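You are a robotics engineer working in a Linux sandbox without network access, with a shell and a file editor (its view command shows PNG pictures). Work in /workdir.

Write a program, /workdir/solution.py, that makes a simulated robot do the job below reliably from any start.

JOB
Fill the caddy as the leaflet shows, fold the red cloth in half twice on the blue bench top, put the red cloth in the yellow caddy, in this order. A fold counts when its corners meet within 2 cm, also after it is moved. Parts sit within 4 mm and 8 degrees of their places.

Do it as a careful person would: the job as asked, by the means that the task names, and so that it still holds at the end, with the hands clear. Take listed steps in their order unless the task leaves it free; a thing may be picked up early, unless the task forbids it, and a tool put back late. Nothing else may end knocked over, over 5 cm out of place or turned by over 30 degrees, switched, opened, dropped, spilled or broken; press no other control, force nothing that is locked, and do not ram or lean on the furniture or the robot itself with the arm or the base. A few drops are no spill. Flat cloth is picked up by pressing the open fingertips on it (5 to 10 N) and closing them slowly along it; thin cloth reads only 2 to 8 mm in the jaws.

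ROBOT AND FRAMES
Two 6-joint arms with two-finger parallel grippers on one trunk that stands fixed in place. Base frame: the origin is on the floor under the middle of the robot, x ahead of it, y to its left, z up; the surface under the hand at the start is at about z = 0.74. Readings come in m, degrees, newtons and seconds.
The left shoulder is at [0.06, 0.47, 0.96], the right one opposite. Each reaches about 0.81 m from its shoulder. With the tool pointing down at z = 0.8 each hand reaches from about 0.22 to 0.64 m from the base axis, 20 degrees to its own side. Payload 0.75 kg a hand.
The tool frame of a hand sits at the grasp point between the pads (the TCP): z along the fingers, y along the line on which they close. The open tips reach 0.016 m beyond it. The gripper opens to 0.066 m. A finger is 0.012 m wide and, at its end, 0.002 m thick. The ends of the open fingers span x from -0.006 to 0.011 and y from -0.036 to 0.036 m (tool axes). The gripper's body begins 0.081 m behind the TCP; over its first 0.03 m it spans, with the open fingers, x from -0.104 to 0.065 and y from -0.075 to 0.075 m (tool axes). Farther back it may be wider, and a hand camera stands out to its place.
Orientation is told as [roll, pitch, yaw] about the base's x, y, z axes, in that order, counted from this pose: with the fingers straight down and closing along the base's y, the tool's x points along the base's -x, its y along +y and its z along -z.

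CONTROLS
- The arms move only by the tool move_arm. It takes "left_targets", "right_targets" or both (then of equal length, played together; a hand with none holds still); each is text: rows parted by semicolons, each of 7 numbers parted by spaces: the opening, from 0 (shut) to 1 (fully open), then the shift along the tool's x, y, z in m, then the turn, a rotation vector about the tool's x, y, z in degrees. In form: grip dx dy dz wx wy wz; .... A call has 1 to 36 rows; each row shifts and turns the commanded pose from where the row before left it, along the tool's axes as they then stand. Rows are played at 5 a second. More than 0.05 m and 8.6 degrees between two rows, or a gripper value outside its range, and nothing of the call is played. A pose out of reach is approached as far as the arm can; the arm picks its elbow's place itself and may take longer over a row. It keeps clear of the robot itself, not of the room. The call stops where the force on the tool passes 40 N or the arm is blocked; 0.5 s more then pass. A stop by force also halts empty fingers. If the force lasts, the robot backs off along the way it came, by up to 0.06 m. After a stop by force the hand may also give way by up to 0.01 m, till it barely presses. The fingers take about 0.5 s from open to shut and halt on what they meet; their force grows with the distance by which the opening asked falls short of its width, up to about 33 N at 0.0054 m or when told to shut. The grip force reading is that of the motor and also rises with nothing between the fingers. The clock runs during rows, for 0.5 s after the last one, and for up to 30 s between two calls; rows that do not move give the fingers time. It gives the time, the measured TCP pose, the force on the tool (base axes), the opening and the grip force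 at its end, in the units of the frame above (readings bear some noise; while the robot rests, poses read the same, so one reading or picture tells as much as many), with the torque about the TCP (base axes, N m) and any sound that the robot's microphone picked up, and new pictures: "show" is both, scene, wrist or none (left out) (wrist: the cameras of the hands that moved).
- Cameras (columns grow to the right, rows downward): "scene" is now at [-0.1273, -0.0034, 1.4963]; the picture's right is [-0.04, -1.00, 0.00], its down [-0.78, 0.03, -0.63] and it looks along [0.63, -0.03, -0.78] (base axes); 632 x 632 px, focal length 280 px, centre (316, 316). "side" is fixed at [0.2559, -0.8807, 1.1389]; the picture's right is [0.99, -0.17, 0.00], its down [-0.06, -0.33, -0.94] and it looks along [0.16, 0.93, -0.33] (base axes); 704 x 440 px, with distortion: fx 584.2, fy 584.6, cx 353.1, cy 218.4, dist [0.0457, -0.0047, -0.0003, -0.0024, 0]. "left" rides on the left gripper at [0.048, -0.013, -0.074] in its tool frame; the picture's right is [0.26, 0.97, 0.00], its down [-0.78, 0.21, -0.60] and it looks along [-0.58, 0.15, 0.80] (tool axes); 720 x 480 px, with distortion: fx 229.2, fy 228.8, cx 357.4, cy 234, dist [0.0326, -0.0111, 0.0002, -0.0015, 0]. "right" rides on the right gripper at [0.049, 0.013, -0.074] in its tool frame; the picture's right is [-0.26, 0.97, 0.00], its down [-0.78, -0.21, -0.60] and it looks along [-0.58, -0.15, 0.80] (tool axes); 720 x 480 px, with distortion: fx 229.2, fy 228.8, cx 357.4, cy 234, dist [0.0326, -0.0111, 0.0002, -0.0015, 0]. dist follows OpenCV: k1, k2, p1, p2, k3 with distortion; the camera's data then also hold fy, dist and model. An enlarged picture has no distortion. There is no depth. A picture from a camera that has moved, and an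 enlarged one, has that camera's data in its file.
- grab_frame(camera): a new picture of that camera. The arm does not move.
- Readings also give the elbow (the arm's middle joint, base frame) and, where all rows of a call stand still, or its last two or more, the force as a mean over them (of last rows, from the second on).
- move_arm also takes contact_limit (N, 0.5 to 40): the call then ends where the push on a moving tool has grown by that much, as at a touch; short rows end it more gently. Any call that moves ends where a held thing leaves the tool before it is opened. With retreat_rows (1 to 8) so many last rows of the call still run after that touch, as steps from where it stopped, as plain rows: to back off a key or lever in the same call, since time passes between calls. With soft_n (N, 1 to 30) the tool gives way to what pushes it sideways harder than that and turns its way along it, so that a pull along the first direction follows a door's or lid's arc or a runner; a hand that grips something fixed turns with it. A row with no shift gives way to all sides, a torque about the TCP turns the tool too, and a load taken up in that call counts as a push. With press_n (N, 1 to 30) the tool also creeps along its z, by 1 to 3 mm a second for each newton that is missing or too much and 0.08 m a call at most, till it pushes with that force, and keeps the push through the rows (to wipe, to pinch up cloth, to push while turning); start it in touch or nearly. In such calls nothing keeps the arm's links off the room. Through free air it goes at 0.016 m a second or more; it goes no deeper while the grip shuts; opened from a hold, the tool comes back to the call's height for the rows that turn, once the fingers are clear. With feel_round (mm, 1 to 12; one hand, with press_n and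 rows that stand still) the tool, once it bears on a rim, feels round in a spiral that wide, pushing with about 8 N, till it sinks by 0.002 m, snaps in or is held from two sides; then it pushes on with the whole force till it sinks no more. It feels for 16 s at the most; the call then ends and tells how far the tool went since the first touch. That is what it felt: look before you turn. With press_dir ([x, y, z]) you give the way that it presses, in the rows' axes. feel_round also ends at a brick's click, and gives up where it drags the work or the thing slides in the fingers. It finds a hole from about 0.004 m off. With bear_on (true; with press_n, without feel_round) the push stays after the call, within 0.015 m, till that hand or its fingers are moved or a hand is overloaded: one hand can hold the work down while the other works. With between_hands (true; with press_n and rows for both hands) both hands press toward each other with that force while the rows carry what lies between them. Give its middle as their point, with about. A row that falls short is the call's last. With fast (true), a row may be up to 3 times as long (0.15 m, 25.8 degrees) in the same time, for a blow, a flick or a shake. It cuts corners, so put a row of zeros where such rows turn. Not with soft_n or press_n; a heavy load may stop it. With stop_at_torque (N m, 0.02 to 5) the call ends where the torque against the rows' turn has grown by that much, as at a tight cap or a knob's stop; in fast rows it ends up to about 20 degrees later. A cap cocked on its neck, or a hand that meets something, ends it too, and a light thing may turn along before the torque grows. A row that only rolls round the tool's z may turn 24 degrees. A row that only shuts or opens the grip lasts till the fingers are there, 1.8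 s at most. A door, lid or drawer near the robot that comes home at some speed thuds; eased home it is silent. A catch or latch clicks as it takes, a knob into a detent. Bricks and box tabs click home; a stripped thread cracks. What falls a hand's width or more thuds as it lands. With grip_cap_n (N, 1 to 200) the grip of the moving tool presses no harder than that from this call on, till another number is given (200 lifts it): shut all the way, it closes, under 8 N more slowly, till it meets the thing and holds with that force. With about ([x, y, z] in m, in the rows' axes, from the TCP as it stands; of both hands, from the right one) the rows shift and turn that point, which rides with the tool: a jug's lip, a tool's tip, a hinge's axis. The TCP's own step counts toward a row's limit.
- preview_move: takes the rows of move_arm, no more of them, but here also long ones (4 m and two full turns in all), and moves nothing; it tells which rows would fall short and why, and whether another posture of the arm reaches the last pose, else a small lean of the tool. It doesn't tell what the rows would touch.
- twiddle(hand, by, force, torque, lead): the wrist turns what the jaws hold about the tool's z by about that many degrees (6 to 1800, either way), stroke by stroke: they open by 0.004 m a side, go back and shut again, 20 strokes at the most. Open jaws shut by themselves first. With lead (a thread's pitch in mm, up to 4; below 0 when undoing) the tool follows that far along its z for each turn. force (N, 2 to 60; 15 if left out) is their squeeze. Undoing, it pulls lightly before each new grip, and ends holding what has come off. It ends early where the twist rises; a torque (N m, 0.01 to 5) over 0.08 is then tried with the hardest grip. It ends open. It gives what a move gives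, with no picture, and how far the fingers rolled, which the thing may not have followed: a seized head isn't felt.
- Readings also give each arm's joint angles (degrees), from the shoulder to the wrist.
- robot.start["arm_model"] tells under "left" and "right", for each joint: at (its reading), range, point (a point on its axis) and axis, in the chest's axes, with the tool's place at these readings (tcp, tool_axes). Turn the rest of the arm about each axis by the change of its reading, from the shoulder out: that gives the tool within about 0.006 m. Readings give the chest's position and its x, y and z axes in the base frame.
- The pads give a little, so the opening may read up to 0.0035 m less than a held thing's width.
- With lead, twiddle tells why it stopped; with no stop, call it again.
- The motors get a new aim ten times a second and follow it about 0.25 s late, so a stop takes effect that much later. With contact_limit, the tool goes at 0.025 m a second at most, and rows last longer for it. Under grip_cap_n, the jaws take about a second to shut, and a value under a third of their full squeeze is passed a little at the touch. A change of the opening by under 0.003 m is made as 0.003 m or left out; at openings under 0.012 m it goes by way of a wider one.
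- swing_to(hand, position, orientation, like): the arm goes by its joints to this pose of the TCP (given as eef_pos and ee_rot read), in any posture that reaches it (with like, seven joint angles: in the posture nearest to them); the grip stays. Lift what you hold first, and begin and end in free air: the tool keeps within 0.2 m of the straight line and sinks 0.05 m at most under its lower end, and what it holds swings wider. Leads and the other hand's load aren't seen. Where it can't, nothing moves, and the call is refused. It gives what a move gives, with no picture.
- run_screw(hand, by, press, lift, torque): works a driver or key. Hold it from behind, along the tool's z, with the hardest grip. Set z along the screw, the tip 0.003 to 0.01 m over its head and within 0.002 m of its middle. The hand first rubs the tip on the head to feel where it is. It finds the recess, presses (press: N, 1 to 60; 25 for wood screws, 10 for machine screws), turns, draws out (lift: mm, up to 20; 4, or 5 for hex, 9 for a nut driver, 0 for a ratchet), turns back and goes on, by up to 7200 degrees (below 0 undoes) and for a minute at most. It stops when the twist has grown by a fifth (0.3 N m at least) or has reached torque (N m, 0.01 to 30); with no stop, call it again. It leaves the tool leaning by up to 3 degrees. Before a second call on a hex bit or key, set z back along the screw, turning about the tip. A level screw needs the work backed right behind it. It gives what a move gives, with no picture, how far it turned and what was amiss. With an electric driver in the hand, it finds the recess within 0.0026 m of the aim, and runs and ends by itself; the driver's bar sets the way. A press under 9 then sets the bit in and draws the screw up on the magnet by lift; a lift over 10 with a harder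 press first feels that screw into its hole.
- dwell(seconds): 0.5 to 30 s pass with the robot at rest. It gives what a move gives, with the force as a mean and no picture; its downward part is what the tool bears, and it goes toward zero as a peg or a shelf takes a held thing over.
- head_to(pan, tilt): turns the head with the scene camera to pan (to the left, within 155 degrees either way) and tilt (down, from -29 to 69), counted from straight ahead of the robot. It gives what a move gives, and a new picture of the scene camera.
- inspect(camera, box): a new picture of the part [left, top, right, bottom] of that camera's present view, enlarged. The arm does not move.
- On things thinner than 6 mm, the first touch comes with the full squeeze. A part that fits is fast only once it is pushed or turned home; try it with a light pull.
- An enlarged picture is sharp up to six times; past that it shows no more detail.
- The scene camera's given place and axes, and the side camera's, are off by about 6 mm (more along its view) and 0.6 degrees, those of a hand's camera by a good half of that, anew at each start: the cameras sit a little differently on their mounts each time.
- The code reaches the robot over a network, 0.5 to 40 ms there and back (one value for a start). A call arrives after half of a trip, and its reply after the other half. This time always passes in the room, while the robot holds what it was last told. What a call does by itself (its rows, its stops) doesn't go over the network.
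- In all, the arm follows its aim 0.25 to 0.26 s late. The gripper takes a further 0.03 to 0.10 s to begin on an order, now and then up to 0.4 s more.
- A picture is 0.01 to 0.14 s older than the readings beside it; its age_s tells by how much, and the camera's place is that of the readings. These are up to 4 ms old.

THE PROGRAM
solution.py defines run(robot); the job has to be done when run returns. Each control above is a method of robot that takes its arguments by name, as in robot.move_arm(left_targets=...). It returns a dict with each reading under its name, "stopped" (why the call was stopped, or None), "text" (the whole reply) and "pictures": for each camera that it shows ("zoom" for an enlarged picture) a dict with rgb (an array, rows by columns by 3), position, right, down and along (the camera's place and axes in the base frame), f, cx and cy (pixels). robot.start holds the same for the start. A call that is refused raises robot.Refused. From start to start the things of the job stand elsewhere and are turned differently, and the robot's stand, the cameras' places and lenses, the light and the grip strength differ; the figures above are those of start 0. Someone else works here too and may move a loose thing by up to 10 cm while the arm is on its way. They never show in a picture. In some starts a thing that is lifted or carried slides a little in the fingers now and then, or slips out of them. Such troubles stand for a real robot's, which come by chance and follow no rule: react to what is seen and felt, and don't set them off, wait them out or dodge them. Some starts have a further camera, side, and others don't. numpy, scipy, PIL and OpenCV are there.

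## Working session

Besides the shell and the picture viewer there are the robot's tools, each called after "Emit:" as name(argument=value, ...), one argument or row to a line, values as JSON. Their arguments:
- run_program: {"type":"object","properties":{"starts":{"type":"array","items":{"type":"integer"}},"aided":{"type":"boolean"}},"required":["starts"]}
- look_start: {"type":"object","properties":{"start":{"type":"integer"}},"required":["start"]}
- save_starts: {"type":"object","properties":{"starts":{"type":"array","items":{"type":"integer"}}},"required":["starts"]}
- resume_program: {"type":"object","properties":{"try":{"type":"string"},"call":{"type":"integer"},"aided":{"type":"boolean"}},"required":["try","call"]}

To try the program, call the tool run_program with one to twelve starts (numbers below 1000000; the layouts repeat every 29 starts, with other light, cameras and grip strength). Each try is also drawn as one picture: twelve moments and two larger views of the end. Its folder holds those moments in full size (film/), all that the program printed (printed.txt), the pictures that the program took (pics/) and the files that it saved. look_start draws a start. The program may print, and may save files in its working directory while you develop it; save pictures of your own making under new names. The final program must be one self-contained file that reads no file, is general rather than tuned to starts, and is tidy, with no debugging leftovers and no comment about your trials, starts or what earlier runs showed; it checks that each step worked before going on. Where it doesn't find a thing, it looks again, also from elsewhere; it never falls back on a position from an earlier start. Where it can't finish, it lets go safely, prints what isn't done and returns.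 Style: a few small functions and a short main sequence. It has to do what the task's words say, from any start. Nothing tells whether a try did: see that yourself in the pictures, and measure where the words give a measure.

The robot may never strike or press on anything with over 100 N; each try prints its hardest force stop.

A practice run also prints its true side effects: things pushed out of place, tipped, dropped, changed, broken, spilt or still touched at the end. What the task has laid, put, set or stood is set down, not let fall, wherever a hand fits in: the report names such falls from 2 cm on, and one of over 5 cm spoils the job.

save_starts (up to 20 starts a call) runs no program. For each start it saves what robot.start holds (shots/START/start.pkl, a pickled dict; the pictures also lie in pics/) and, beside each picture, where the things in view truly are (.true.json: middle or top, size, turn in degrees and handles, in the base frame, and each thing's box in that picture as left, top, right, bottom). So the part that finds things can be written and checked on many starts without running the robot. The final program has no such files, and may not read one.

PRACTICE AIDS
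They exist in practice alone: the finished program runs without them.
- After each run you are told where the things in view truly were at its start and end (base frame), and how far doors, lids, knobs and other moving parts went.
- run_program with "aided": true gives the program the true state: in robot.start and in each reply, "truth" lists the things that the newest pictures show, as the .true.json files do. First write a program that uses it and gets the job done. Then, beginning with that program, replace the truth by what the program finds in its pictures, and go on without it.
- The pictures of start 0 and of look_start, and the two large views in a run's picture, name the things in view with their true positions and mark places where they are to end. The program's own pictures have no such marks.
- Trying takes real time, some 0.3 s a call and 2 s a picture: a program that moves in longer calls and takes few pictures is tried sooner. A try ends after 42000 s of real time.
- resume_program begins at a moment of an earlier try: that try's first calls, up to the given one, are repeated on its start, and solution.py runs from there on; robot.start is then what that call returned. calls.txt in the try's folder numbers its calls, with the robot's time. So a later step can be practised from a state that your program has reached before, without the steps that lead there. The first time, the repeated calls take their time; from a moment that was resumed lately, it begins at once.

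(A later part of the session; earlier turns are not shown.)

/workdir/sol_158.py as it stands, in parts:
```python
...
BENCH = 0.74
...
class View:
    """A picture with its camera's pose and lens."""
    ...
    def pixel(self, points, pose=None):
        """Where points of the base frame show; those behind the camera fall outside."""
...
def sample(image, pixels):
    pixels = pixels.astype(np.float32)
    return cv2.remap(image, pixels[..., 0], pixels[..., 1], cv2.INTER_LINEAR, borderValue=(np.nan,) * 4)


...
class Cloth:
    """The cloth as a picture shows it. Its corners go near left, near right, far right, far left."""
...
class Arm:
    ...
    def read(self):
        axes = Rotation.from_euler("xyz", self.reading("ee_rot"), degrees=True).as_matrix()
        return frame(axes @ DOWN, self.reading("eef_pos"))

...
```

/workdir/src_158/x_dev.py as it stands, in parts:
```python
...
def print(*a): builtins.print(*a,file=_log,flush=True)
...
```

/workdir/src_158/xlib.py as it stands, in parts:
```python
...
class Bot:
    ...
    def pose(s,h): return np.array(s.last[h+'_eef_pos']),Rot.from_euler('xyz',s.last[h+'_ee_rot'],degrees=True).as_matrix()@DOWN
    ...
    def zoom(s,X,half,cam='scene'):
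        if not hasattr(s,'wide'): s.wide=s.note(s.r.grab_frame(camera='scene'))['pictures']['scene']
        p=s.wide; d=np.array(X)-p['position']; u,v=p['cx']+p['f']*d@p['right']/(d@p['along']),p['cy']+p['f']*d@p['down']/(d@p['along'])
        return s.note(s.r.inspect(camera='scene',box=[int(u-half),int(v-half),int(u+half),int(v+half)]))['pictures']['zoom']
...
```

Emit:
run_program(
  starts=[361,362,363,364,365,366,367,368,369,370,371,372],
)

```text
start 361: the program ran to its end; ended at 425 s after 404 calls; force stops 0; side effects: none; picture: runs/158_start361/film.png
truly, at the start (base frame, m): red capped bottle middle [0.283, -0.189, 0.782], turned -89.0 degrees; green capped bottle middle [0.312, -0.008, 0.782], turned -150.0 degrees; blue capped bottle middle [0.361, -0.354, 0.782], turned -113.0 degrees; purple capped bottle middle [0.32, -0.129, 0.782], turned 176.0 degrees; small spirit bottle middle [0.489, 0.019, 0.785], turned 104.0 degrees; thermometer case middle [0.65, 0.046, 0.807], turned -92.0 degrees; black labelling marker middle [0.651, 0.094, 0.807], turned -92.0 degrees; red cloth middle [0.447, 0.284, 0.741], its own corners [[0.285, 0.476, 0.741], [0.302, 0.094, 0.742], [0.6, 0.098, 0.741], [0.583, 0.479, 0.741]], 100% lying open; blue bench top top [0.61, 0.155, 0.74], turned -90.0 degrees; yellow caddy top [0.505, -0.122, 0.745], turned -90.0 degrees; yellow caddy middle [0.505, -0.15, 0.757], turned -90.0 degrees; pen stand middle [0.651, 0.07, 0.755], turned -92.0 degrees
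truly, at the end (base frame, m): red capped bottle middle [0.406, -0.25, 0.787], turned -112.0 degrees; green capped bottle middle [0.453, -0.251, 0.787], turned 180.0 degrees; blue capped bottle middle [0.501, -0.25, 0.787], turned -103.0 degrees; purple capped bottle middle [0.547, -0.249, 0.787], turned 146.0 degrees; small spirit bottle middle [0.583, -0.251, 0.789], turned 113.0 degrees; thermometer case middle [0.493, -0.162, 0.753], turned -120.0 degrees; black labelling marker middle [0.613, -0.268, 0.807], turned -140.0 degrees; red cloth middle [0.447, 0.284, 0.741], its own corners [[0.285, 0.476, 0.741], [0.302, 0.094, 0.742], [0.6, 0.098, 0.741], [0.583, 0.479, 0.741]], 100% lying open; blue bench top top [0.61, 0.155, 0.74], turned -90.0 degrees; yellow caddy top [0.505, -0.122, 0.745], turned -90.0 degrees; blue cool pack middle [0.36, -0.855, 0.748], turned -6.0 degrees
Stopped, because not in its hole: thermometer. Not done: fill the caddy, fold the cloth, put the cloth in the caddy, check it all.

start 362: the program ran to its end; ended at 706 s after 621 calls; force stops 0; side effects: none; picture: runs/158_start362/film.png
truly, at the start (base frame, m): red capped bottle middle [0.285, -0.339, 0.782], turned -99.0 degrees; green capped bottle middle [0.22, -0.378, 0.782], turned 176.0 degrees; blue capped bottle middle [0.285, -0.238, 0.782], turned -159.0 degrees; purple capped bottle middle [0.408, -0.484, 0.782], turned 85.0 degrees; small spirit bottle middle [0.252, -0.16, 0.785], turned 67.0 degrees; thermometer case middle [0.606, -0.09, 0.807], turned -92.0 degrees; black labelling marker middle [0.608, -0.042, 0.807], turned -92.0 degrees; red cloth middle [0.387, 0.146, 0.741], its own corners [[0.242, 0.352, 0.741], [0.225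, -0.031, 0.742], [0.523, -0.053, 0.741], [0.54, 0.328, 0.741]], 100% lying open; blue bench top top [0.56, 0.005, 0.74], turned -90.0 degrees; yellow caddy top [0.455, -0.272, 0.745], turned -90.0 degrees; yellow caddy middle [0.455, -0.3, 0.757], turned -90.0 degrees; pen stand middle [0.607, -0.066, 0.755], turned -92.0 degrees; leaflet middle [0.76, 0.035, 0.873], turned -87.0 degrees
truly, at the end (base frame, m): red capped bottle middle [0.372, -0.423, 0.787], turned -103.0 degrees; green capped bottle middle [0.418, -0.418, 0.787], turned 161.0 degrees; blue capped bottle middle [0.464, -0.415, 0.787], turned 168.0 degrees; purple capped bottle middle [0.511, -0.409, 0.787], turned 106.0 degrees; small spirit bottle middle [0.548, -0.406, 0.789], turned -18.0 degrees; thermometer case middle [0.577, -0.386, 0.807], turned -121.0 degrees; black labelling marker middle [0.58, -0.422, 0.808], turned -48.0 degrees; red cloth middle [0.451, -0.296, 0.753], its own corners [[0.527, -0.217, 0.752], [0.515, -0.21, 0.746], [0.53, -0.211, 0.747], [0.514, -0.213, 0.75]], 27% lying open; blue bench top top [0.56, 0.005, 0.74], turned -90.0 degrees; yellow caddy top [0.458, -0.286, 0.745], turned -85.0 degrees
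The job is done.

start 363: the program ran to its end; ended at 709 s after 612 calls; force stops 0; side effects: none; picture: runs/158_start363/film.png
truly, at the start (base frame, m): red capped bottle middle [0.269, -0.39, 0.782], turned 78.0 degrees; green capped bottle middle [0.504, -0.156, 0.782], turned 27.0 degrees; blue capped bottle middle [0.258, -0.124, 0.782], turned -127.0 degrees; purple capped bottle middle [0.266, -0.27, 0.782], turned -100.0 degrees; small spirit bottle middle [0.333, -0.142, 0.785], turned -177.0 degrees; thermometer case middle [0.601, -0.099, 0.807], turned -97.0 degrees; black labelling marker middle [0.606, -0.051, 0.807], turned -97.0 degrees; red cloth middle [0.405, 0.165, 0.741], its own corners [[0.226, 0.342, 0.741], [0.277, -0.037, 0.742], [0.574, -0.007, 0.741], [0.524, 0.372, 0.741]], 100% lying open; blue bench top top [0.56, 0.005, 0.74], turned -90.0 degrees; yellow caddy top [0.47, -0.416, 0.745], turned 52.0 degrees; yellow caddy middle [0.487, -0.394, 0.757], turned 52.0 degrees; pen stand middle [0.603, -0.075, 0.755], turned -97.0 degrees; leaflet middle [0.772, 0.074, 0.873], turned -85.0 degrees
truly, at the end (base frame, m): red capped bottle middle [0.629, -0.374, 0.787], turned 86.0 degrees; green capped bottle middle [0.593, -0.344, 0.787], turned 17.0 degrees; blue capped bottle middle [0.556, -0.314, 0.787], turned -162.0 degrees; purple capped bottle middle [0.52, -0.285, 0.787], turned -135.0 degrees; small spirit bottle middle [0.491, -0.261, 0.789], turned 157.0 degrees; thermometer case middle [0.456, -0.256, 0.807], turned -93.0 degrees; black labelling marker middle [0.478, -0.23, 0.808], turned -117.0 degrees; red cloth middle [0.488, -0.412, 0.751], its own corners [[0.377, -0.425,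 0.752], [0.382, -0.418, 0.746], [0.373, -0.414, 0.747], [0.378, -0.425, 0.75]], 28% lying open; blue bench top top [0.56, 0.005, 0.74], turned -90.0 degrees; yellow caddy top [0.471, -0.412, 0.745], turned 51.0 degrees
The job is done.

start 364: the program ran to its end; ended at 429 s after 412 calls; force stops 0; side effects: none; picture: runs/158_start364/film.png
truly, at the start (base frame, m): red capped bottle middle [0.245, -0.377, 0.782], turned -179.0 degrees; green capped bottle middle [0.29, -0.186, 0.782], turned -55.0 degrees; blue capped bottle middle [0.268, -0.467, 0.782], turned 67.0 degrees; purple capped bottle middle [0.285, -0.256, 0.782], turned -70.0 degrees; small spirit bottle middle [0.296, -0.33, 0.785], turned 51.0 degrees; thermometer case middle [0.594, -0.124, 0.807], turned -88.0 degrees; black labelling marker middle [0.593, -0.076, 0.807], turned -88.0 degrees; red cloth middle [0.383, 0.118, 0.741], its own corners [[0.239, 0.324, 0.741], [0.221, -0.058, 0.742], [0.518, -0.081, 0.741], [0.537, 0.3, 0.741]], 100% lying open; blue bench top top [0.56, 0.005, 0.74], turned -90.0 degrees; yellow caddy top [0.521, -0.32, 0.745], turned -121.0 degrees; yellow caddy middle [0.507, -0.344, 0.757], turned -121.0 degrees; pen stand middle [0.593, -0.1, 0.755], turned -88.0 degrees
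truly, at the end (base frame, m): red capped bottle middle [0.371, -0.379, 0.787], turned 176.0 degrees; green capped bottle middle [0.411, -0.403, 0.787], turned -94.0 degrees; blue capped bottle middle [0.453, -0.428, 0.787], turned 76.0 degrees; purple capped bottle middle [0.492, -0.452, 0.787], turned -105.0 degrees; small spirit bottle middle [0.523, -0.471, 0.789], turned 44.0 degrees; thermometer case middle [0.668, -0.109, 0.763], turned 80.0 degrees; black labelling marker middle [0.54, -0.5, 0.807], turned -132.0 degrees; red cloth middle [0.383, 0.118, 0.741], its own corners [[0.239, 0.324, 0.741], [0.221, -0.058, 0.742], [0.518, -0.081, 0.741], [0.537, 0.3, 0.741]], 100% lying open; blue bench top top [0.56, 0.005, 0.74], turned -90.0 degrees; yellow caddy top [0.521, -0.32, 0.745], turned -121.0 degrees
stopped in row 7 (right hand): the held thing left the tool; the commanded pose is now the measured one; trying again
Stopped, because not in its hole: thermometer. Not done: fill the caddy, fold the cloth, put the cloth in the caddy, check it all.

start 365: the program ran to its end; ended at 860 s after 702 calls; force stops 0; side effects: none; picture: runs/158_start365/film.png
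truly, at the start (base frame, m): red capped bottle middle [0.284, -0.278, 0.782], turned 172.0 degrees; green capped bottle middle [0.231, 0.011, 0.782], turned -156.0 degrees; blue capped bottle middle [0.329, -0.41, 0.782], turned 44.0 degrees; purple capped bottle middle [0.265, -0.171, 0.782], turned 130.0 degrees; small spirit bottle middle [0.48, -0.023, 0.785], turned 166.0 degrees; thermometer case middle [0.608, 0.017, 0.807], turned -90.0 degrees; black labelling marker middle [0.608, 0.065, 0.807], turned -90.0 degrees; red cloth middle [0.415, 0.232, 0.741], its own corners [[0.245, 0.417, 0.741], [0.277, 0.036, 0.742], [0.576, 0.052, 0.741], [0.544, 0.433, 0.741]], 100% lying open; blue bench top top [0.56, 0.105, 0.74], turned -90.0 degrees; yellow caddy top [0.455, -0.172, 0.745], turned -90.0 degrees; yellow caddy middle [0.455, -0.2, 0.757], turned -90.0 degrees; pen stand middle [0.608, 0.041, 0.755], turned -90.0 degrees
truly, at the end (base frame, m): red capped bottle middle [0.372, -0.297, 0.787], turned 173.0 degrees; green capped bottle middle [0.419, -0.29, 0.787], turned 174.0 degrees; blue capped bottle middle [0.466, -0.285, 0.787], turned 61.0 degrees; purple capped bottle middle [0.512, -0.279, 0.787], turned 108.0 degrees; small spirit bottle middle [0.55, -0.274, 0.789], turned -156.0 degrees; thermometer case middle [0.577, -0.252, 0.807], turned -151.0 degrees; black labelling marker middle [0.581, -0.287, 0.808], turned -120.0 degrees; red cloth middle [0.449, -0.165, 0.752], its own corners [[0.518, -0.077, 0.751], [0.517, -0.08, 0.746], [0.525, -0.078, 0.748], [0.516, -0.08, 0.75]], 27% lying open; blue bench top top [0.56, 0.105, 0.74], turned -90.0 degrees; yellow caddy top [0.455, -0.157, 0.745], turned -83.0 degrees; blue cool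 pack middle [0.31, -0.905, 0.748], turned -6.0 degrees
The job is done.

start 366: the program ran to its end; ended at 801 s after 656 calls; force stops 0; side effects: none; picture: runs/158_start366/film.png
truly, at the start (base frame, m): red capped bottle middle [0.262, -0.442, 0.782], turned -156.0 degrees; green capped bottle middle [0.267, -0.274, 0.782], turned 77.0 degrees; blue capped bottle middle [0.276, -0.057, 0.782], turned 17.0 degrees; purple capped bottle middle [0.418, -0.019, 0.782], turned -122.0 degrees; small spirit bottle middle [0.265, -0.355, 0.785], turned -49.0 degrees; thermometer case middle [0.607, 0.036, 0.807], turned -89.0 degrees; black labelling marker middle [0.605, 0.084, 0.807], turned -89.0 degrees; red cloth middle [0.407, 0.264, 0.741], its own corners [[0.26, 0.468, 0.741], [0.247, 0.086, 0.742], [0.545, 0.067, 0.741], [0.558, 0.448, 0.741]], 100% lying open; blue bench top top [0.56, 0.105, 0.74], turned -90.0 degrees; yellow caddy top [0.531, -0.277, 0.745], turned 139.0 degrees; yellow caddy middle [0.51, -0.259, 0.757], turned 139.0 degrees
truly, at the end (base frame, m): red capped bottle middle [0.513, -0.112, 0.787], turned -160.0 degrees; green capped bottle middle [0.48, -0.145, 0.787], turned 41.0 degrees; blue capped bottle middle [0.446, -0.178, 0.787], turned -42.0 degrees; purple capped bottle middle [0.411, -0.211, 0.787], turned -142.0 degrees; small spirit bottle middle [0.385, -0.236, 0.789], turned -50.0 degrees; thermometer case middle [0.376, -0.271, 0.807], turned -126.0 degrees; black labelling marker middle [0.352, -0.245, 0.807], turned -126.0 degrees; red cloth middle [0.529, -0.274, 0.752], its own corners [[0.53, -0.382, 0.751], [0.535, -0.38, 0.746], [0.527, -0.389, 0.747], [0.532, -0.386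, 0.75]], 28% lying open; blue bench top top [0.56, 0.105, 0.74], turned -90.0 degrees; yellow caddy top [0.531, -0.273, 0.745], turned 135.0 degrees; blue cool pack middle [0.31, -0.905, 0.748], turned -6.0 degrees
The job is done.

start 367: the program ran to its end; ended at 701 s after 580 calls; force stops 0; side effects: none; picture: runs/158_start367/film.png
truly, at the start (base frame, m): red capped bottle middle [0.289, -0.35, 0.782], turned 92.0 degrees; green capped bottle middle [0.371, -0.133, 0.782], turned 115.0 degrees; blue capped bottle middle [0.24, -0.276, 0.782], turned -91.0 degrees; purple capped bottle middle [0.265, -0.432, 0.782], turned -9.0 degrees; small spirit bottle middle [0.232, -0.227, 0.785], turned -100.0 degrees; thermometer case middle [0.604, -0.099, 0.807], turned -100.0 degrees; black labelling marker middle [0.612, -0.052, 0.807], turned -100.0 degrees; red cloth middle [0.418, 0.088, 0.741], its own corners [[0.254, 0.279, 0.741], [0.274, -0.103, 0.742], [0.573, -0.097, 0.741], [0.553, 0.285, 0.741]], 100% lying open; blue bench top top [0.56, 0.005, 0.74], turned -90.0 degrees; yellow caddy top [0.509, -0.32, 0.745], turned -172.0 degrees; yellow caddy middle [0.481, -0.324, 0.757], turned -172.0 degrees; pen stand middle [0.608, -0.076, 0.755], turned -100.0 degrees; leaflet middle [0.769, 0.062, 0.873], turned -94.0 degrees
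truly, at the end (base frame, m): red capped bottle middle [0.365, -0.243, 0.787], turned 111.0 degrees; green capped bottle middle [0.372, -0.29, 0.787], turned 100.0 degrees; blue capped bottle middle [0.379, -0.337, 0.787], turned -121.0 degrees; purple capped bottle middle [0.387, -0.383, 0.787], turned 1.0 degrees; small spirit bottle middle [0.392, -0.419, 0.789], turned -137.0 degrees; thermometer case middle [0.414, -0.446, 0.807], turned -92.0 degrees; black labelling marker middle [0.379, -0.452, 0.808], turned -137.0 degrees; red cloth middle [0.5, -0.313, 0.753], its own corners [[0.587, -0.389, 0.751], [0.593, -0.369, 0.746], [0.59, -0.387, 0.747], [0.591, -0.37, 0.749]], 27% lying open; blue bench top top [0.56, 0.005, 0.74], turned -90.0 degrees; yellow caddy top [0.507, -0.322, 0.745], turned -171.0 degrees
The job is done.

start 368: the program ran to its end; ended at 804 s after 662 calls; force stops 0; side effects: none; picture: runs/158_start368/film.png
truly, at the start (base frame, m): red capped bottle middle [0.25, -0.37, 0.782], turned -162.0 degrees; green capped bottle middle [0.357, -0.086, 0.782], turned -113.0 degrees; blue capped bottle middle [0.317, -0.362, 0.782], turned -67.0 degrees; purple capped bottle middle [0.346, -0.226, 0.782], turned -123.0 degrees; small spirit bottle middle [0.342, -0.148, 0.785], turned -35.0 degrees; thermometer case middle [0.61, -0.069, 0.807], turned -84.0 degrees; black labelling marker middle [0.606, -0.021, 0.807], turned -84.0 degrees; red cloth middle [0.397, 0.171, 0.741], its own corners [[0.242, 0.369, 0.741], [0.245, -0.014, 0.742], [0.543, -0.02, 0.741], [0.541, 0.361, 0.741]], 100% lying open; blue bench top top [0.56, 0.055, 0.74], turned -90.0 degrees; yellow caddy top [0.567, -0.257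, 0.745], turned 178.0 degrees; yellow caddy middle [0.539, -0.256, 0.757], turned 178.0 degrees; pen stand middle [0.608, -0.045, 0.755], turned -84.0 degrees
truly, at the end (base frame, m): red capped bottle middle [0.476, -0.136, 0.787], turned -148.0 degrees; green capped bottle middle [0.468, -0.183, 0.787], turned -138.0 degrees; blue capped bottle middle [0.46, -0.229, 0.787], turned -64.0 degrees; purple capped bottle middle [0.453, -0.276, 0.787], turned -151.0 degrees; small spirit bottle middle [0.447, -0.313, 0.789], turned -70.0 degrees; thermometer case middle [0.46, -0.346, 0.807], turned -120.0 degrees; black labelling marker middle [0.424, -0.339, 0.808], turned -67.0 degrees; red cloth middle [0.585, -0.246, 0.751], its own corners [[0.65, -0.334, 0.752], [0.648, -0.332, 0.746], [0.645, -0.343, 0.747], [0.651, -0.334, 0.75]], 28% lying open; blue bench top top [0.56, 0.055, 0.74], turned -90.0 degrees; yellow caddy top [0.586, -0.255, 0.745], turned 171.0 degrees
stopped in row 6 (right hand): the held thing left the tool; the commanded pose is now the measured one; trying again
The job is done.

start 369: the program ran to its end; ended at 648 s after 551 calls; force stops 0; side effects: none; picture: runs/158_start369/film.png
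truly, at the start (base frame, m): red capped bottle middle [0.276, -0.443, 0.782], turned 178.0 degrees; green capped bottle middle [0.284, -0.244, 0.782], turned 101.0 degrees; blue capped bottle middle [0.326, -0.587, 0.782], turned 141.0 degrees; purple capped bottle middle [0.334, -0.172, 0.782], turned 89.0 degrees; small spirit bottle middle [0.439, -0.173, 0.785], turned -179.0 degrees; thermometer case middle [0.614, -0.236, 0.807], turned -87.0 degrees; black labelling marker middle [0.612, -0.188, 0.807], turned -87.0 degrees; red cloth middle [0.377, 0.079, 0.741], its own corners [[0.209, 0.266, 0.741], [0.237, -0.115, 0.742], [0.536, -0.102, 0.741], [0.508, 0.278, 0.741]], 100% lying open; blue bench top top [0.56, -0.045, 0.74], turned -90.0 degrees; yellow caddy top [0.447, -0.434, 0.745], turned 91.0 degrees; yellow caddy middle [0.447, -0.406, 0.757], turned 91.0 degrees; pen stand middle [0.613, -0.212, 0.755], turned -87.0 degrees
truly, at the end (base frame, m): red capped bottle middle [0.553, -0.318, 0.787], turned -116.0 degrees; green capped bottle middle [0.505, -0.317, 0.787], turned 124.0 degrees; blue capped bottle middle [0.459, -0.315, 0.787], turned -123.0 degrees; purple capped bottle middle [0.411, -0.312, 0.787], turned 53.0 degrees; small spirit bottle middle [0.374, -0.312, 0.789], turned 170.0 degrees; thermometer case middle [0.344, -0.328, 0.807], turned -80.0 degrees; black labelling marker middle [0.345, -0.293, 0.808], turned -91.0 degrees; red cloth middle [0.451, -0.437, 0.756], its own corners [[0.365, -0.508, 0.751], [0.382, -0.52, 0.746], [0.364, -0.512, 0.747], [0.381, -0.515, 0.752]], 25% lying open; blue bench top top [0.56, -0.045, 0.74], turned -90.0 degrees; yellow caddy top [0.449, -0.442, 0.745], turned 88.0 degrees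; yellow caddy middle [0.45, -0.414, 0.757], turned 88.0 degrees
The job is done.

start 370: the program ran to its end; ended at 824 s after 671 calls; force stops 0; side effects: none; picture: runs/158_start370/film.png
truly, at the start (base frame, m): red capped bottle middle [0.297, -0.306, 0.782], turned -107.0 degrees; green capped bottle middle [0.274, -0.135, 0.782], turned -90.0 degrees; blue capped bottle middle [0.319, -0.209, 0.782], turned -173.0 degrees; purple capped bottle middle [0.34, -0.522, 0.782], turned 178.0 degrees; small spirit bottle middle [0.29, -0.4, 0.785], turned 161.0 degrees; thermometer case middle [0.663, -0.127, 0.807], turned -81.0 degrees; black labelling marker middle [0.655, -0.08, 0.807], turned -81.0 degrees; red cloth middle [0.388, 0.114, 0.741], its own corners [[0.209, 0.29, 0.741], [0.261, -0.089, 0.742], [0.558, -0.057, 0.741], [0.506, 0.321, 0.741]], 100% lying open; blue bench top top [0.56, 0.005, 0.74], turned -90.0 degrees; yellow caddy top [0.554, -0.321, 0.745], turned 172.0 degrees; yellow caddy middle [0.526, -0.317, 0.757], turned 172.0 degrees; pen stand middle [0.659, -0.104, 0.755], turned -81.0 degrees; leaflet middle [0.727, 0.201, 0.873], turned -99.0 degrees
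truly, at the end (base frame, m): red capped bottle middle [0.479, -0.192, 0.787], turned -153.0 degrees; green capped bottle middle [0.465, -0.237, 0.787], turned -168.0 degrees; blue capped bottle middle [0.451, -0.282, 0.787], turned -179.0 degrees; purple capped bottle middle [0.436, -0.327, 0.787], turned -112.0 degrees; small spirit bottle middle [0.425, -0.364, 0.789], turned -166.0 degrees; thermometer case middle [0.433, -0.397, 0.807], turned -92.0 degrees; black labelling marker middle [0.4, -0.387, 0.807], turned -72.0 degrees; red cloth middle [0.577, -0.329, 0.754], its own corners [[0.624, -0.43, 0.751], [0.63, -0.414, 0.746], [0.623, -0.431, 0.746], [0.63, -0.425, 0.75]], 26% lying open; blue bench top top [0.56, 0.005, 0.74], turned -90.0 degrees; yellow caddy top [0.571, -0.325, 0.745], turned 163.0 degrees
The job is done.

start 371: the program ran to its end; ended at 730 s after 687 calls; force stops 0; side effects: none; picture: runs/158_start371/film.png
truly, at the start (base frame, m): red capped bottle middle [0.268, -0.536, 0.782], turned 158.0 degrees; green capped bottle middle [0.476, -0.12, 0.782], turned 154.0 degrees; blue capped bottle middle [0.276, -0.342, 0.782], turned -62.0 degrees; purple capped bottle middle [0.237, -0.421, 0.782], turned -87.0 degrees; small spirit bottle middle [0.385, -0.136, 0.785], turned 146.0 degrees; thermometer case middle [0.615, -0.082, 0.807], turned -71.0 degrees; black labelling marker middle [0.599, -0.037, 0.807], turned -71.0 degrees; red cloth middle [0.385, 0.134, 0.741], its own corners [[0.227, 0.329, 0.741], [0.236, -0.053, 0.742], [0.534, -0.055, 0.741], [0.526, 0.327, 0.741]], 100% lying open; blue bench top top [0.56, 0.005, 0.74], turned -90.0 degrees; yellow caddy top [0.453, -0.36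, 0.745], turned 12.0 degrees; yellow caddy middle [0.48, -0.354, 0.757], turned 12.0 degrees; pen stand middle [0.607, -0.06, 0.755], turned -71.0 degrees; leaflet middle [0.773, 0.085, 0.873], turned -90.0 degrees
truly, at the end (base frame, m): red capped bottle middle [0.599, -0.43, 0.787], turned -172.0 degrees; green capped bottle middle [0.588, -0.383, 0.787], turned 123.0 degrees; blue capped bottle middle [0.579, -0.338, 0.787], turned -72.0 degrees; purple capped bottle middle [0.569, -0.292, 0.787], turned -87.0 degrees; small spirit bottle middle [0.562, -0.256, 0.789], turned 117.0 degrees; thermometer case middle [0.538, -0.229, 0.807], turned -71.0 degrees; black labelling marker middle [0.643, -0.27, 0.748], turned -126.0 degrees; red cloth middle [0.385, 0.134, 0.741], its own corners [[0.227, 0.329, 0.741], [0.236, -0.053, 0.742], [0.534, -0.055, 0.741], [0.526, 0.327, 0.741]], 100% lying open; blue bench top top [0.56, 0.005, 0.74], turned -90.0 degrees; yellow caddy top [0.453, -0.36, 0.745], turned 12.0 degrees
stopped in row 1 (right hand): the held thing left the tool; the commanded pose is now the measured one; trying again
no arm can pick up the fallen marker; trying again
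no arm can pick up the fallen marker; trying again
the marker is no longer there; trying again
no arm can pick up the fallen marker; trying again
the marker is no longer there; trying again
no arm can pick up the fallen marker; trying again
the marker is no longer there; trying again
Stopped, because not in its hole: marker. Not done: fill the caddy, fold the cloth, put the cloth in the caddy, check it all.

start 372: the program ran to its end; ended at 470 s after 438 calls; force stops 0; side effects: none; picture: runs/158_start372/film.png
truly, at the start (base frame, m): red capped bottle middle [0.28, -0.271, 0.782], turned 38.0 degrees; green capped bottle middle [0.263, -0.107, 0.782], turned -157.0 degrees; blue capped bottle middle [0.361, -0.404, 0.782], turned 89.0 degrees; purple capped bottle middle [0.434, -0.023, 0.782], turned 118.0 degrees; small spirit bottle middle [0.528, -0.03, 0.785], turned 12.0 degrees; thermometer case middle [0.597, 0.017, 0.807], turned -102.0 degrees; black labelling marker middle [0.607, 0.064, 0.807], turned -102.0 degrees; red cloth middle [0.386, 0.219, 0.741], its own corners [[0.214, 0.403, 0.741], [0.25, 0.022, 0.742], [0.548, 0.041, 0.741], [0.513, 0.421, 0.741]], 100% lying open; blue bench top top [0.56, 0.105, 0.74], turned -90.0 degrees; yellow caddy top [0.51, -0.223, 0.745], turned 166.0 degrees; yellow caddy middle [0.483, -0.216, 0.757], turned 166.0 degrees; pen stand middle [0.602, 0.04, 0.755], turned -102.0 degrees
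truly, at the end (base frame, m): red capped bottle middle [0.411, -0.095, 0.787], turned 28.0 degrees; green capped bottle middle [0.4, -0.141, 0.787], turned -176.0 degrees; blue capped bottle middle [0.387, -0.186, 0.787], turned 108.0 degrees; purple capped bottle middle [0.375, -0.232, 0.787], turned 108.0 degrees; small spirit bottle middle [0.365, -0.268, 0.789], turned 3.0 degrees; thermometer case middle [0.375, -0.301, 0.807], turned -150.0 degrees; black labelling marker middle [0.342, -0.293, 0.808], turned -139.0 degrees; red cloth middle [0.468, 0.218, 0.743], its own corners [[0.273, 0.373, 0.741], [0.374, 0.009, 0.742], [0.586, 0.056, 0.751], [0.567, 0.425, 0.741]], 94% lying open; blue bench top top [0.56, 0.105, 0.74], turned -90.0 degrees; yellow caddy top [0.51, -0.223, 0.745], turned 166.0 degrees; blue cool pack middle [0.31, -0.905, 0.748], turned -6.0 degrees
a hand has fallen short of its aim; trying again
a hand has fallen short of its aim; trying again
the left arm has no posture for [0.48 0.08 0.89]; trying again
Stopped, because the step 'first fold' doesn't work. Not done: fold the cloth, put the cloth in the caddy, check it all.
```

```bash
cd /workdir; cat t99.py | head -30; python3 t99.py 2>&1 | tail -50 | cut -c1-200; tail -75 runs/158_start372/calls.txt | tr '\n' ' '
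```

```text
import glob,re,collections
n=collections.Counter()
for r in range(100,156):
  for d in sorted(glob.glob(f'runs/{r}_*')):
    try: L=open(d+'/log.txt').read().split('\n')
    except: continue
    part=None
    for i,l in enumerate(L):
        if l.startswith('SAVE fill'): break
        if l.startswith('loc '): part=l.split()[1]; loc=l
        if l.startswith('plan '): plan=l
        if l.startswith('take '): take=l
        if l.startswith('shut ') and part: shut=l; n[part,float(re.search(r'\[ ?([\d.]+)',loc)[1])>.57]+=1
        if part and l.startswith('STOP') and 'left the tool' in l:
            print(d[5:].replace('start',''),part,re.search(r'row \d+|$',l)[0],'lift' if L[i-1].startswith('shut') else L[i-1][:8],re.search(r'\[.*?\]',loc)[0],plan.split('] ')[1],take.split(' ',3)[3][:22],shut.split('gap')[1])
print(n)
110_28 spirit row 7 lift [ 0.334 -0.26   0.739] [ 0. 40.  0.] 0.72 [ 0.2  0.9  1.6    0.0179 21.3
110_3 thermometer row 6 lift [ 0.438 -0.124  0.745] [ 0. 40. 30.] 0.9 [ 1.8 -1.4  1.2  0  0.0146 23.6
110_3 thermometer row 6 lift [ 0.441 -0.125  0.744] [ 0. 40. 30.] 0.91 [ 1.2 -1.3  1.8    0.0146 23.3
115_152 red row 5 lift [ 0.375 -0.157  0.74 ] [ 0. 40.  0.] 0.9 [-2.9 -2.2 -1.5 -0  0.0288 22.8
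117_196 red row 9 lift [ 0.298 -0.305  0.739] [ 0. 30. 40.] 0.95 [-0.2  0.5 -1.5    0.027 24.4
121_223 thermometer row 5 lift [ 0.574 -0.327  0.744] [ 0. 20. 20.] 0.71 [-2.3 -0.1  4.3    0.0147 22.7
133_6 green row 5 lift [ 0.405 -0.257  0.76 ] [  60. -257.  -90. 0.8 [ 4.7  1.5 -4.7  0  0.0255 23.5
133_7 thermometer row 6 lift [ 0.497 -0.648  0.749] [  60.   53. -120. 0.86 [ 14.2 -10.1   4.  0.0146 23.9
133_9 blue row 6 lift [ 0.534 -0.314  0.76 ] [ 60. -99.  45. 0.87 [ 5.6 -2.5  0.9 -  0.0253 23.2
134_250 thermometer row 7 lift [ 0.418 -0.081  0.742] [ 0. 50. 30. 0.93 [ 3.2  0.2  3.2    0.0146 22.5
144_282 purple row 5 lift [ 0.326 -0.177  0.74 ] [ 0. 50. 30. 1.0 [ 0.7  1.4 -0.3 -0  0.0261 24.0
145_297 spirit row 5 lift [ 0.251 -0.18   0.739] [  0.  60. 320. 0.78 [-1.1 -2.5 -0.1 -  0.0176 24.5
145_297 spirit row 6 lift [ 0.245 -0.151  0.754] [  90. -255.   60. 0.7 [-0.7 -1.2 -4.5  1  0.0238 23.4
150_318 red row 6 lift [ 0.337 -0.399  0.739] [ 0. 10. 30. 0.87 [-0.4  1.4 -1.5 -  0.0269 21.9
150_321 thermometer row 10 lift [ 0.567 -0.078  0.743] [20. 40. 40. 0.72 [-5.3  1.   3.1    0.0147 23.5
154_178 thermometer row 7 lift [ 0.476 -0.132  0.746] [ 0. 40. 50. 0.9 [-1.  -1.3  1.2 -0  0.0146 22.6
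154_341 thermometer row 5 lift [ 0.672 -0.134  0.741] [38. 30. 20. 0.76 [-7.2 -0.7  5.8    0.0146 24.2
154_343 thermometer row 7 lift [0.605 0.011 0.744] [ 46.  40. 340. 0.73 [-4.4 -2.9  2.6 -  0.0147 22.1
154_345 spirit row 6 lift [ 0.48  -0.028  0.74 ] [20. 50. 30. 0.78 [ 2.5 -1.2 -1.9 -  0.018 24.1
154_345 thermometer row 6 lift [ 0.608 -0.021  0.744] [40. 40. 90. 0.65 [-2.6 -3.8  4.3    0.0148 21.0
154_345 thermometer row 9 lift [ 0.606 -0.021  0.745] [40. 40. 90. 0.69 [-1.4 -4.5  3.3 -  0.0148 21.0
Counter({('purple', False): 206, ('blue', False): 199, ('red', False): 197, ('green', False): 191, ('spirit', False): 186, ('thermometer', True): 172, ('marker', True): 171, ('marker', False): 136, ('
364 392.8 s move_arm 365 394.2 s move_arm 366 396.0 s swing_to 367 397.0 s head_to 368 397.1 s inspect 369 399.4 s swing_to 370 400.1 s move_arm 371 400.1 s grab_frame 372 401.9 s move_arm 373 403.2 s move_arm 374 404.6 s move_arm 375 405.5 s move_arm 376 406.2 s move_arm 377 407.2 s move_arm 378 408.5 s move_arm 379 409.5 s move_arm 380 412.1 s swing_to 381 413.1 s head_to 382 413.1 s inspect 383 414.2 s head_to 384 414.2 s inspect 385 416.5 s swing_to 386 417.2 s move_arm 387 417.3 s grab_frame 388 419.1 s move_arm 389 420.3 s move_arm 390 421.6 s move_arm 391 422.7 s move_arm 392 423.4 s move_arm 393 424.4 s move_arm 394 425.7 s move_arm 395 426.4 s move_arm 396 428.9 s swing_to 397 429.9 s head_to 398 430.0 s inspect 399 431.1 s head_to 400 431.1 s inspect 401 433.3 s swing_to 402 434.0 s move_arm 403 434.0 s grab_frame 404 435.6 s move_arm 405 436.7 s move_arm 406 438.1 s move_arm 407 439.0 s move_arm 408 440.0 s move_arm 409 441.3 s move_arm 410 443.5 s swing_to 411 444.5 s head_to 412 444.6 s inspect 413 446.6 s swing_to 414 447.4 s move_arm 415 447.4 s grab_frame 416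 449.0 s move_arm 417 450.3 s move_arm 418 451.6 s move_arm 419 452.4 s move_arm 420 453.1 s move_arm 421 453.9 s move_arm 422 454.6 s move_arm 423 455.7 s move_arm 424 457.1 s move_arm 425 458.4 s move_arm 426 459.4 s move_arm 427 460.9 s move_arm 428 463.1 s swing_to 429 464.1 s head_to 430 464.2 s inspect 431 464.9 s move_arm 432 465.7 s move_arm 433 466.7 s head_to 434 466.8 s inspect 435 467.5 s move_arm 436 468.2 s move_arm 437 469.5 s head_to 438 469.5 s inspect 
```

View /workdir/runs/158_start372/film.png

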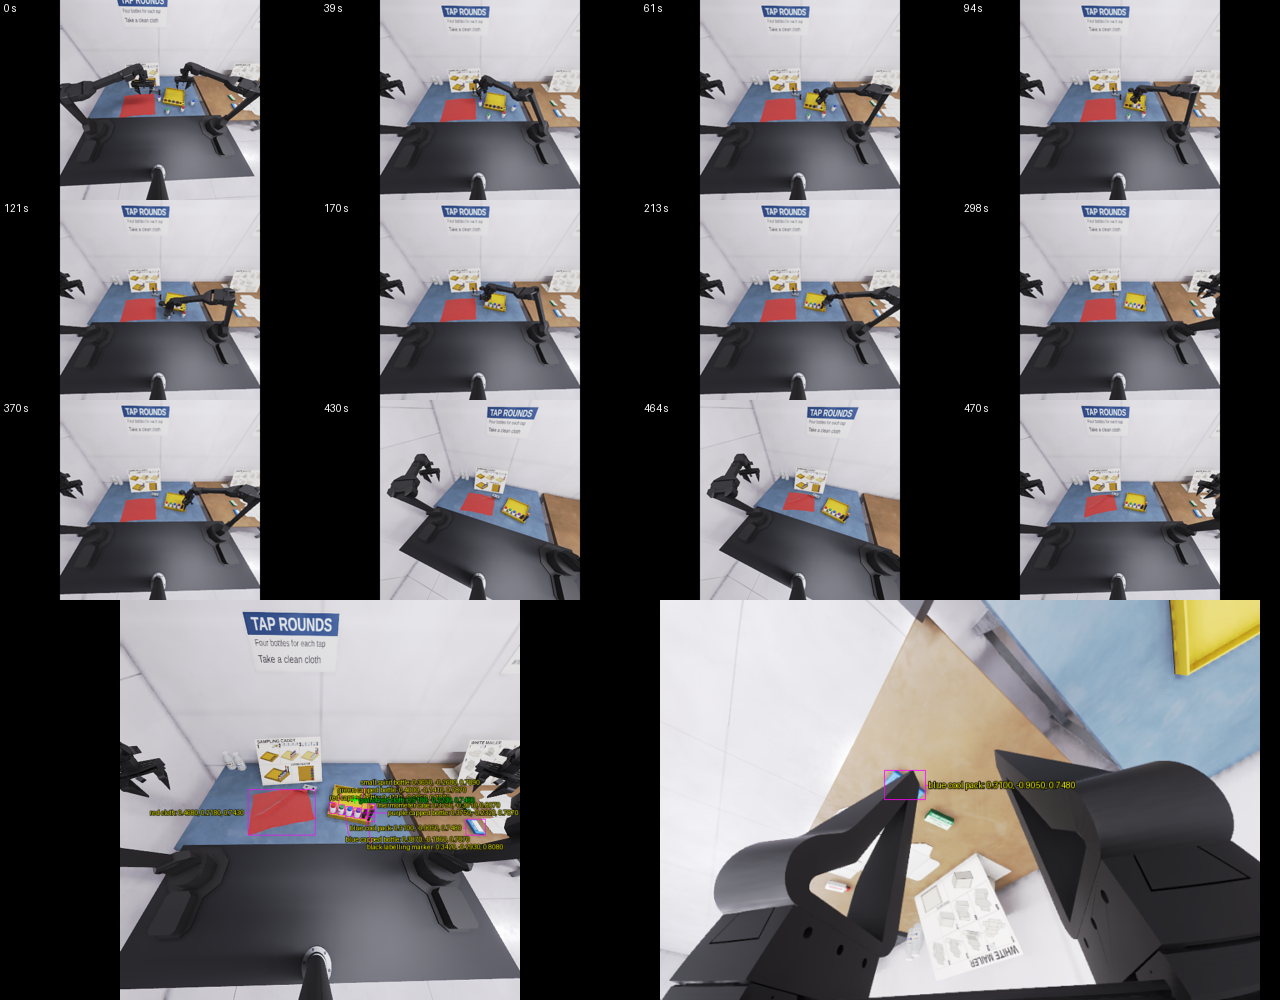

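```bash
cd /workdir && python3 - <<'E'
import cv2,glob,numpy as np
fs=sorted(glob.glob('runs/158_start372/pics/*zoom.png'))[-9:-1]
print(fs)
im=[cv2.resize(cv2.imread(f),(380,380)) for f in fs]
cv2.imwrite('m1.png',np.vstack([np.hstack(im[:4]),np.hstack(im[4:])]))
E
grep -c ridges runs/15[03467]_start*/log.txt | head -0; for r in runs/15[0347]_start*; do echo "$r $(grep -E '^(ridges|Q |slid|L hang)' $r/log.txt | sed -E 's/^slid.*/s/; s/^Q.*/Q/; s/^L.*/./; s/ridges //; s/, /,/' | tr '\n' ' ' | cut -d. -f1)"; done | grep -E "\[(1[1-9]|[2-9][0-9]),|,(1[1-9]|[2-9][0-9])\]" | cut -c6-200
```

```text
['runs/158_start372/pics/407_zoom.png', 'runs/158_start372/pics/421_zoom.png', 'runs/158_start372/pics/423_zoom.png', 'runs/158_start372/pics/437_zoom.png', 'runs/158_start372/pics/439_zoom.png', 'runs/158_start372/pics/451_zoom.png', 'runs/158_start372/pics/469_zoom.png', 'runs/158_start372/pics/473_zoom.png']
150_start319 [19,19] s [4,4] s [1,4] Q [7,2] Q [11,3] s [11,5] s Q 
150_start320 [11,11] s [0,2] Q 
150_start322 [20,20] s [3,3] Q 
150_start324 [18,18] s [-1,-1] s [0,3] Q 
150_start326 [24,24] s [1,1] Q 
150_start330 [30,30] s [0,-1] Q 
153_start120 [22,22] s [0,6] s [0,4] Q 
153_start149 [26,26] s [0,11] s [0,4] Q 
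153_start33 [17,17] s [0,5] s [1,5] Q 
153_start333 [12,12] s [-1,-1] Q 
153_start334 [20,20] s [2,1] Q 
153_start335 [25,25] s [0,3] Q 
153_start62 [25,25] s [-1,-1] s [2,3] Q [7,6] Q [8,11] s [8,10] Q 
154_start120 [21,21] s [-1,8] s [1,5] Q 
154_start178 [13,13] s [-1,1] s [-1,4] Q 
154_start340 [28,28] s [14,14] s Q 
154_start341 [17,17] s [9,9] Q 
154_start342 [21,21] s [0,0] Q 
154_start343 [15,15] s [1,1] s [0,3] [2,42] s [5,10] Q 
154_start346 [0,2] s [1,4] Q [10,8] Q [17,14] s [14,5] s Q [53,6] s [27,6] Q [22,13] Q [41,13] Q [41,11] Q [17,8] Q [24,9] Q [32,7] s [25,6] Q [22,8] Q [13,44] Q [16,53] Q [34,56] s [16,48] [16,4
154_start348 [19,19] s [10,10] s [-1,2] Q 
157_start323 [26,26] s [0,13] s s [0,5] s [1,3] Q 
157_start349 [31,31] s [4,4] s [0,5] Q [9,9] Q [17,17] s [5,3] Q [25,2] Q [15,23] s [18,-3] s [14,9] s [14,6] s Q 
157_start351 [20,20] s [0,1] Q 
157_start355 [20,20] s [-1,0] Q 
157_start357 [11,11] s [-1,1] Q 
157_start359 [12,12] s [-1,0] s [-1,5] Q 
```

View /workdir/m1.png

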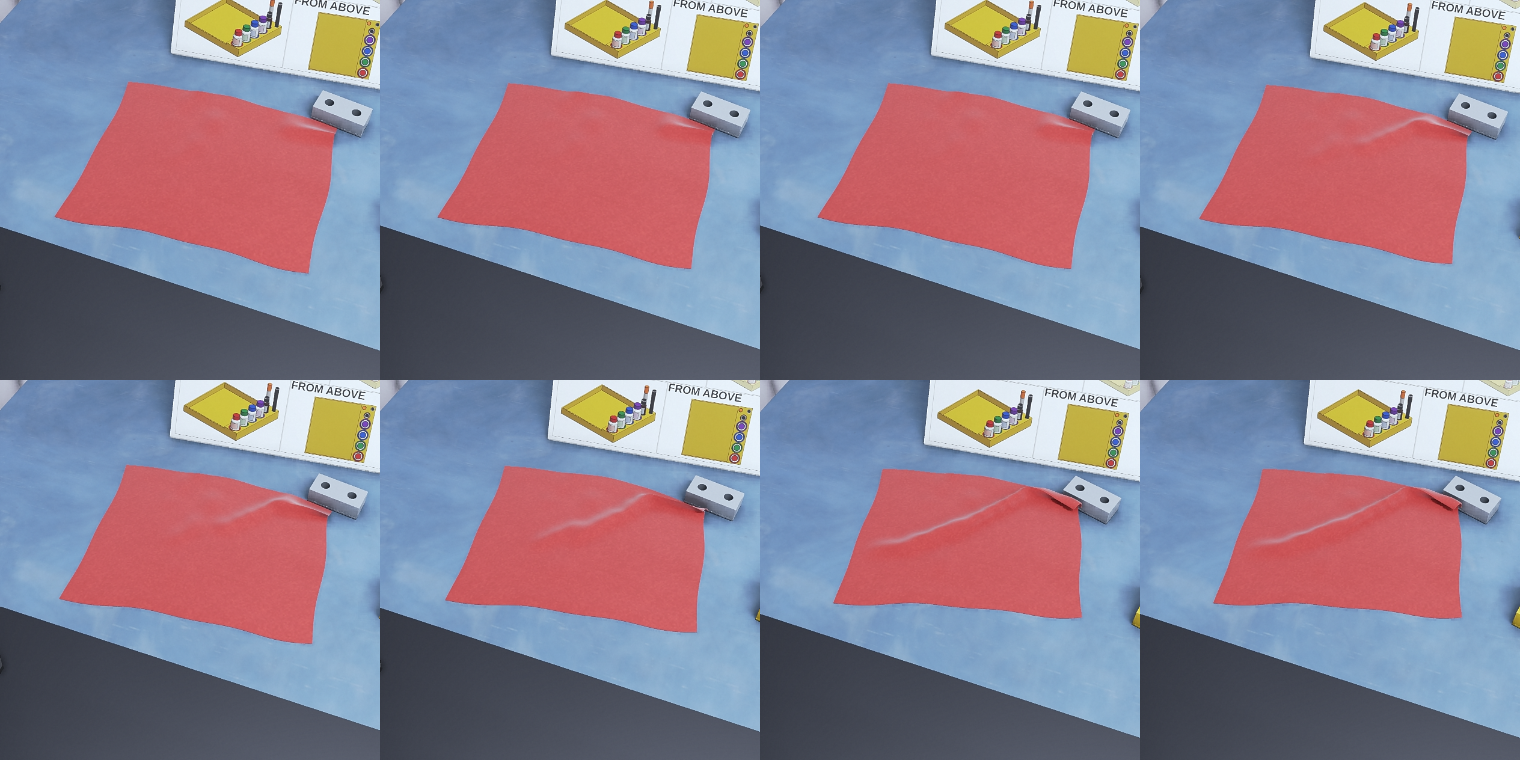

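```bash
cd /workdir && cat > t113.py <<'E'
import glob,json,cv2,numpy as np,sys
exec(open('sol_158.py').read())
def load(f):
    p=json.load(open(f[:-4]+'.json')); p['rgb']=cv2.imread(f)[...,::-1]; return View(p)
for d in sorted(glob.glob('runs/15[3478]_start*')):
    for f in sorted(glob.glob(d+'/pics/*_scene.png')):
        v=load(f)
        if v.pose[1,2]>.15: break
    else: continue
    xs=np.arange(.12,.3,.001); out=[]
    for y in (-.1,.1,.3,.5):
        b=sample(v.rgb.max(2),v.pixel(np.c_[xs,0*xs+y,0*xs+BENCH][None]))[0]; out.append(int(1e3*xs[np.argmax(b>120)]))
    c=Cloth(v); print(d[-3:],out,(c.corners[:,0]*1e3).astype(int),end=' | ')
E
python3 t113.py
```

```text
120 [217, 218, 220, 224] [220 266 551 511] | 149 [220, 219, 218, 220] [220 272 560 511] | t33 [221, 223, 225, 228] [229 276 567 523] | 331 [226, 225, 223, 223] [259 269 567 555] | 332 [247, 248, 248, 249] [285 301 590 576] | 333 [223, 224, 224, 224] [243 223 516 530] | 334 [218, 217, 217, 215] [221 270 556 507] | 335 [220, 224, 227, 230] [244 218 510 536] | 336 [220, 219, 219, 218] [241 277 573 539] | 337 [219, 217, 215, 213] [254 242 539 548] | 338 [214, 217, 220, 221] [250 269 559 545] | t62 [210, 211, 211, 212] [219 268 559 515] | 120 [217, 218, 220, 224] [220 266 551 511] | 178 [223, 224, 226, 227] [233 281 576 530] | 339 [235, 235, 235, 234] [254 258 557 555] | 340 [219, 219, 219, 220] [215 234 529 503] | 341 [227, 229, 230, 231] [225 267 558 512] | 342 [209, 211, 213, 214] [219 223 515 510] | 343 [228, 229, 230, 231] [225 257 551 520] | 344 [214, 216, 218, 221] [241 255 543 532] | 346 [230, 230, 230, 229] [294 313 554 556] | 347 [217, 217, 218, 219] [244 280 573 534] | 348 [218, 219, 220, 220] [217 255 542 496] | 323 [216, 218, 221, 225] [228 274 571 524] | 349 [209, 209, 209, 209] [432 474 625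 590] | 350 [213, 213, 214, 213] [232 242 537 527] | 351 [215, 218, 222, 224] [220 236 529 517] | 353 [232, 232, 231, 229] [268 244 536 560] | 354 [249, 249, 250, 223] [287 320 610 579] | 355 [218, 215, 213, 212] [221 233 529 514] | 356 [250, 250, 250, 250] [290 318 612 581] | 357 [196, 200, 204, 207] [232 242 528 513] | 358 [223, 225, 227, 228] [252 272 564 549] | 359 [235, 234, 234, 232] [226 254 553 526] | 360 [229, 229, 229, 230] [269 271 566 559] | 362 [223, 221, 220, 218] [240 225 516 530] | 363 [215, 213, 213, 210] [217 272 562 509] | 365 [226, 228, 230, 231] [253 282 574 546] | 366 [231, 229, 227, 225] [263 254 549 556] | 367 [217, 218, 219, 219] [254 271 558 548] | 368 [227, 228, 228, 227] [248 252 542 544] | 369 [219, 219, 221, 222] [215 235 534 505] | 370 [222, 224, 227, 228] [220 261 558 507] | 372 [208, 206, 205, 202] [198 237 525 490] | 
```

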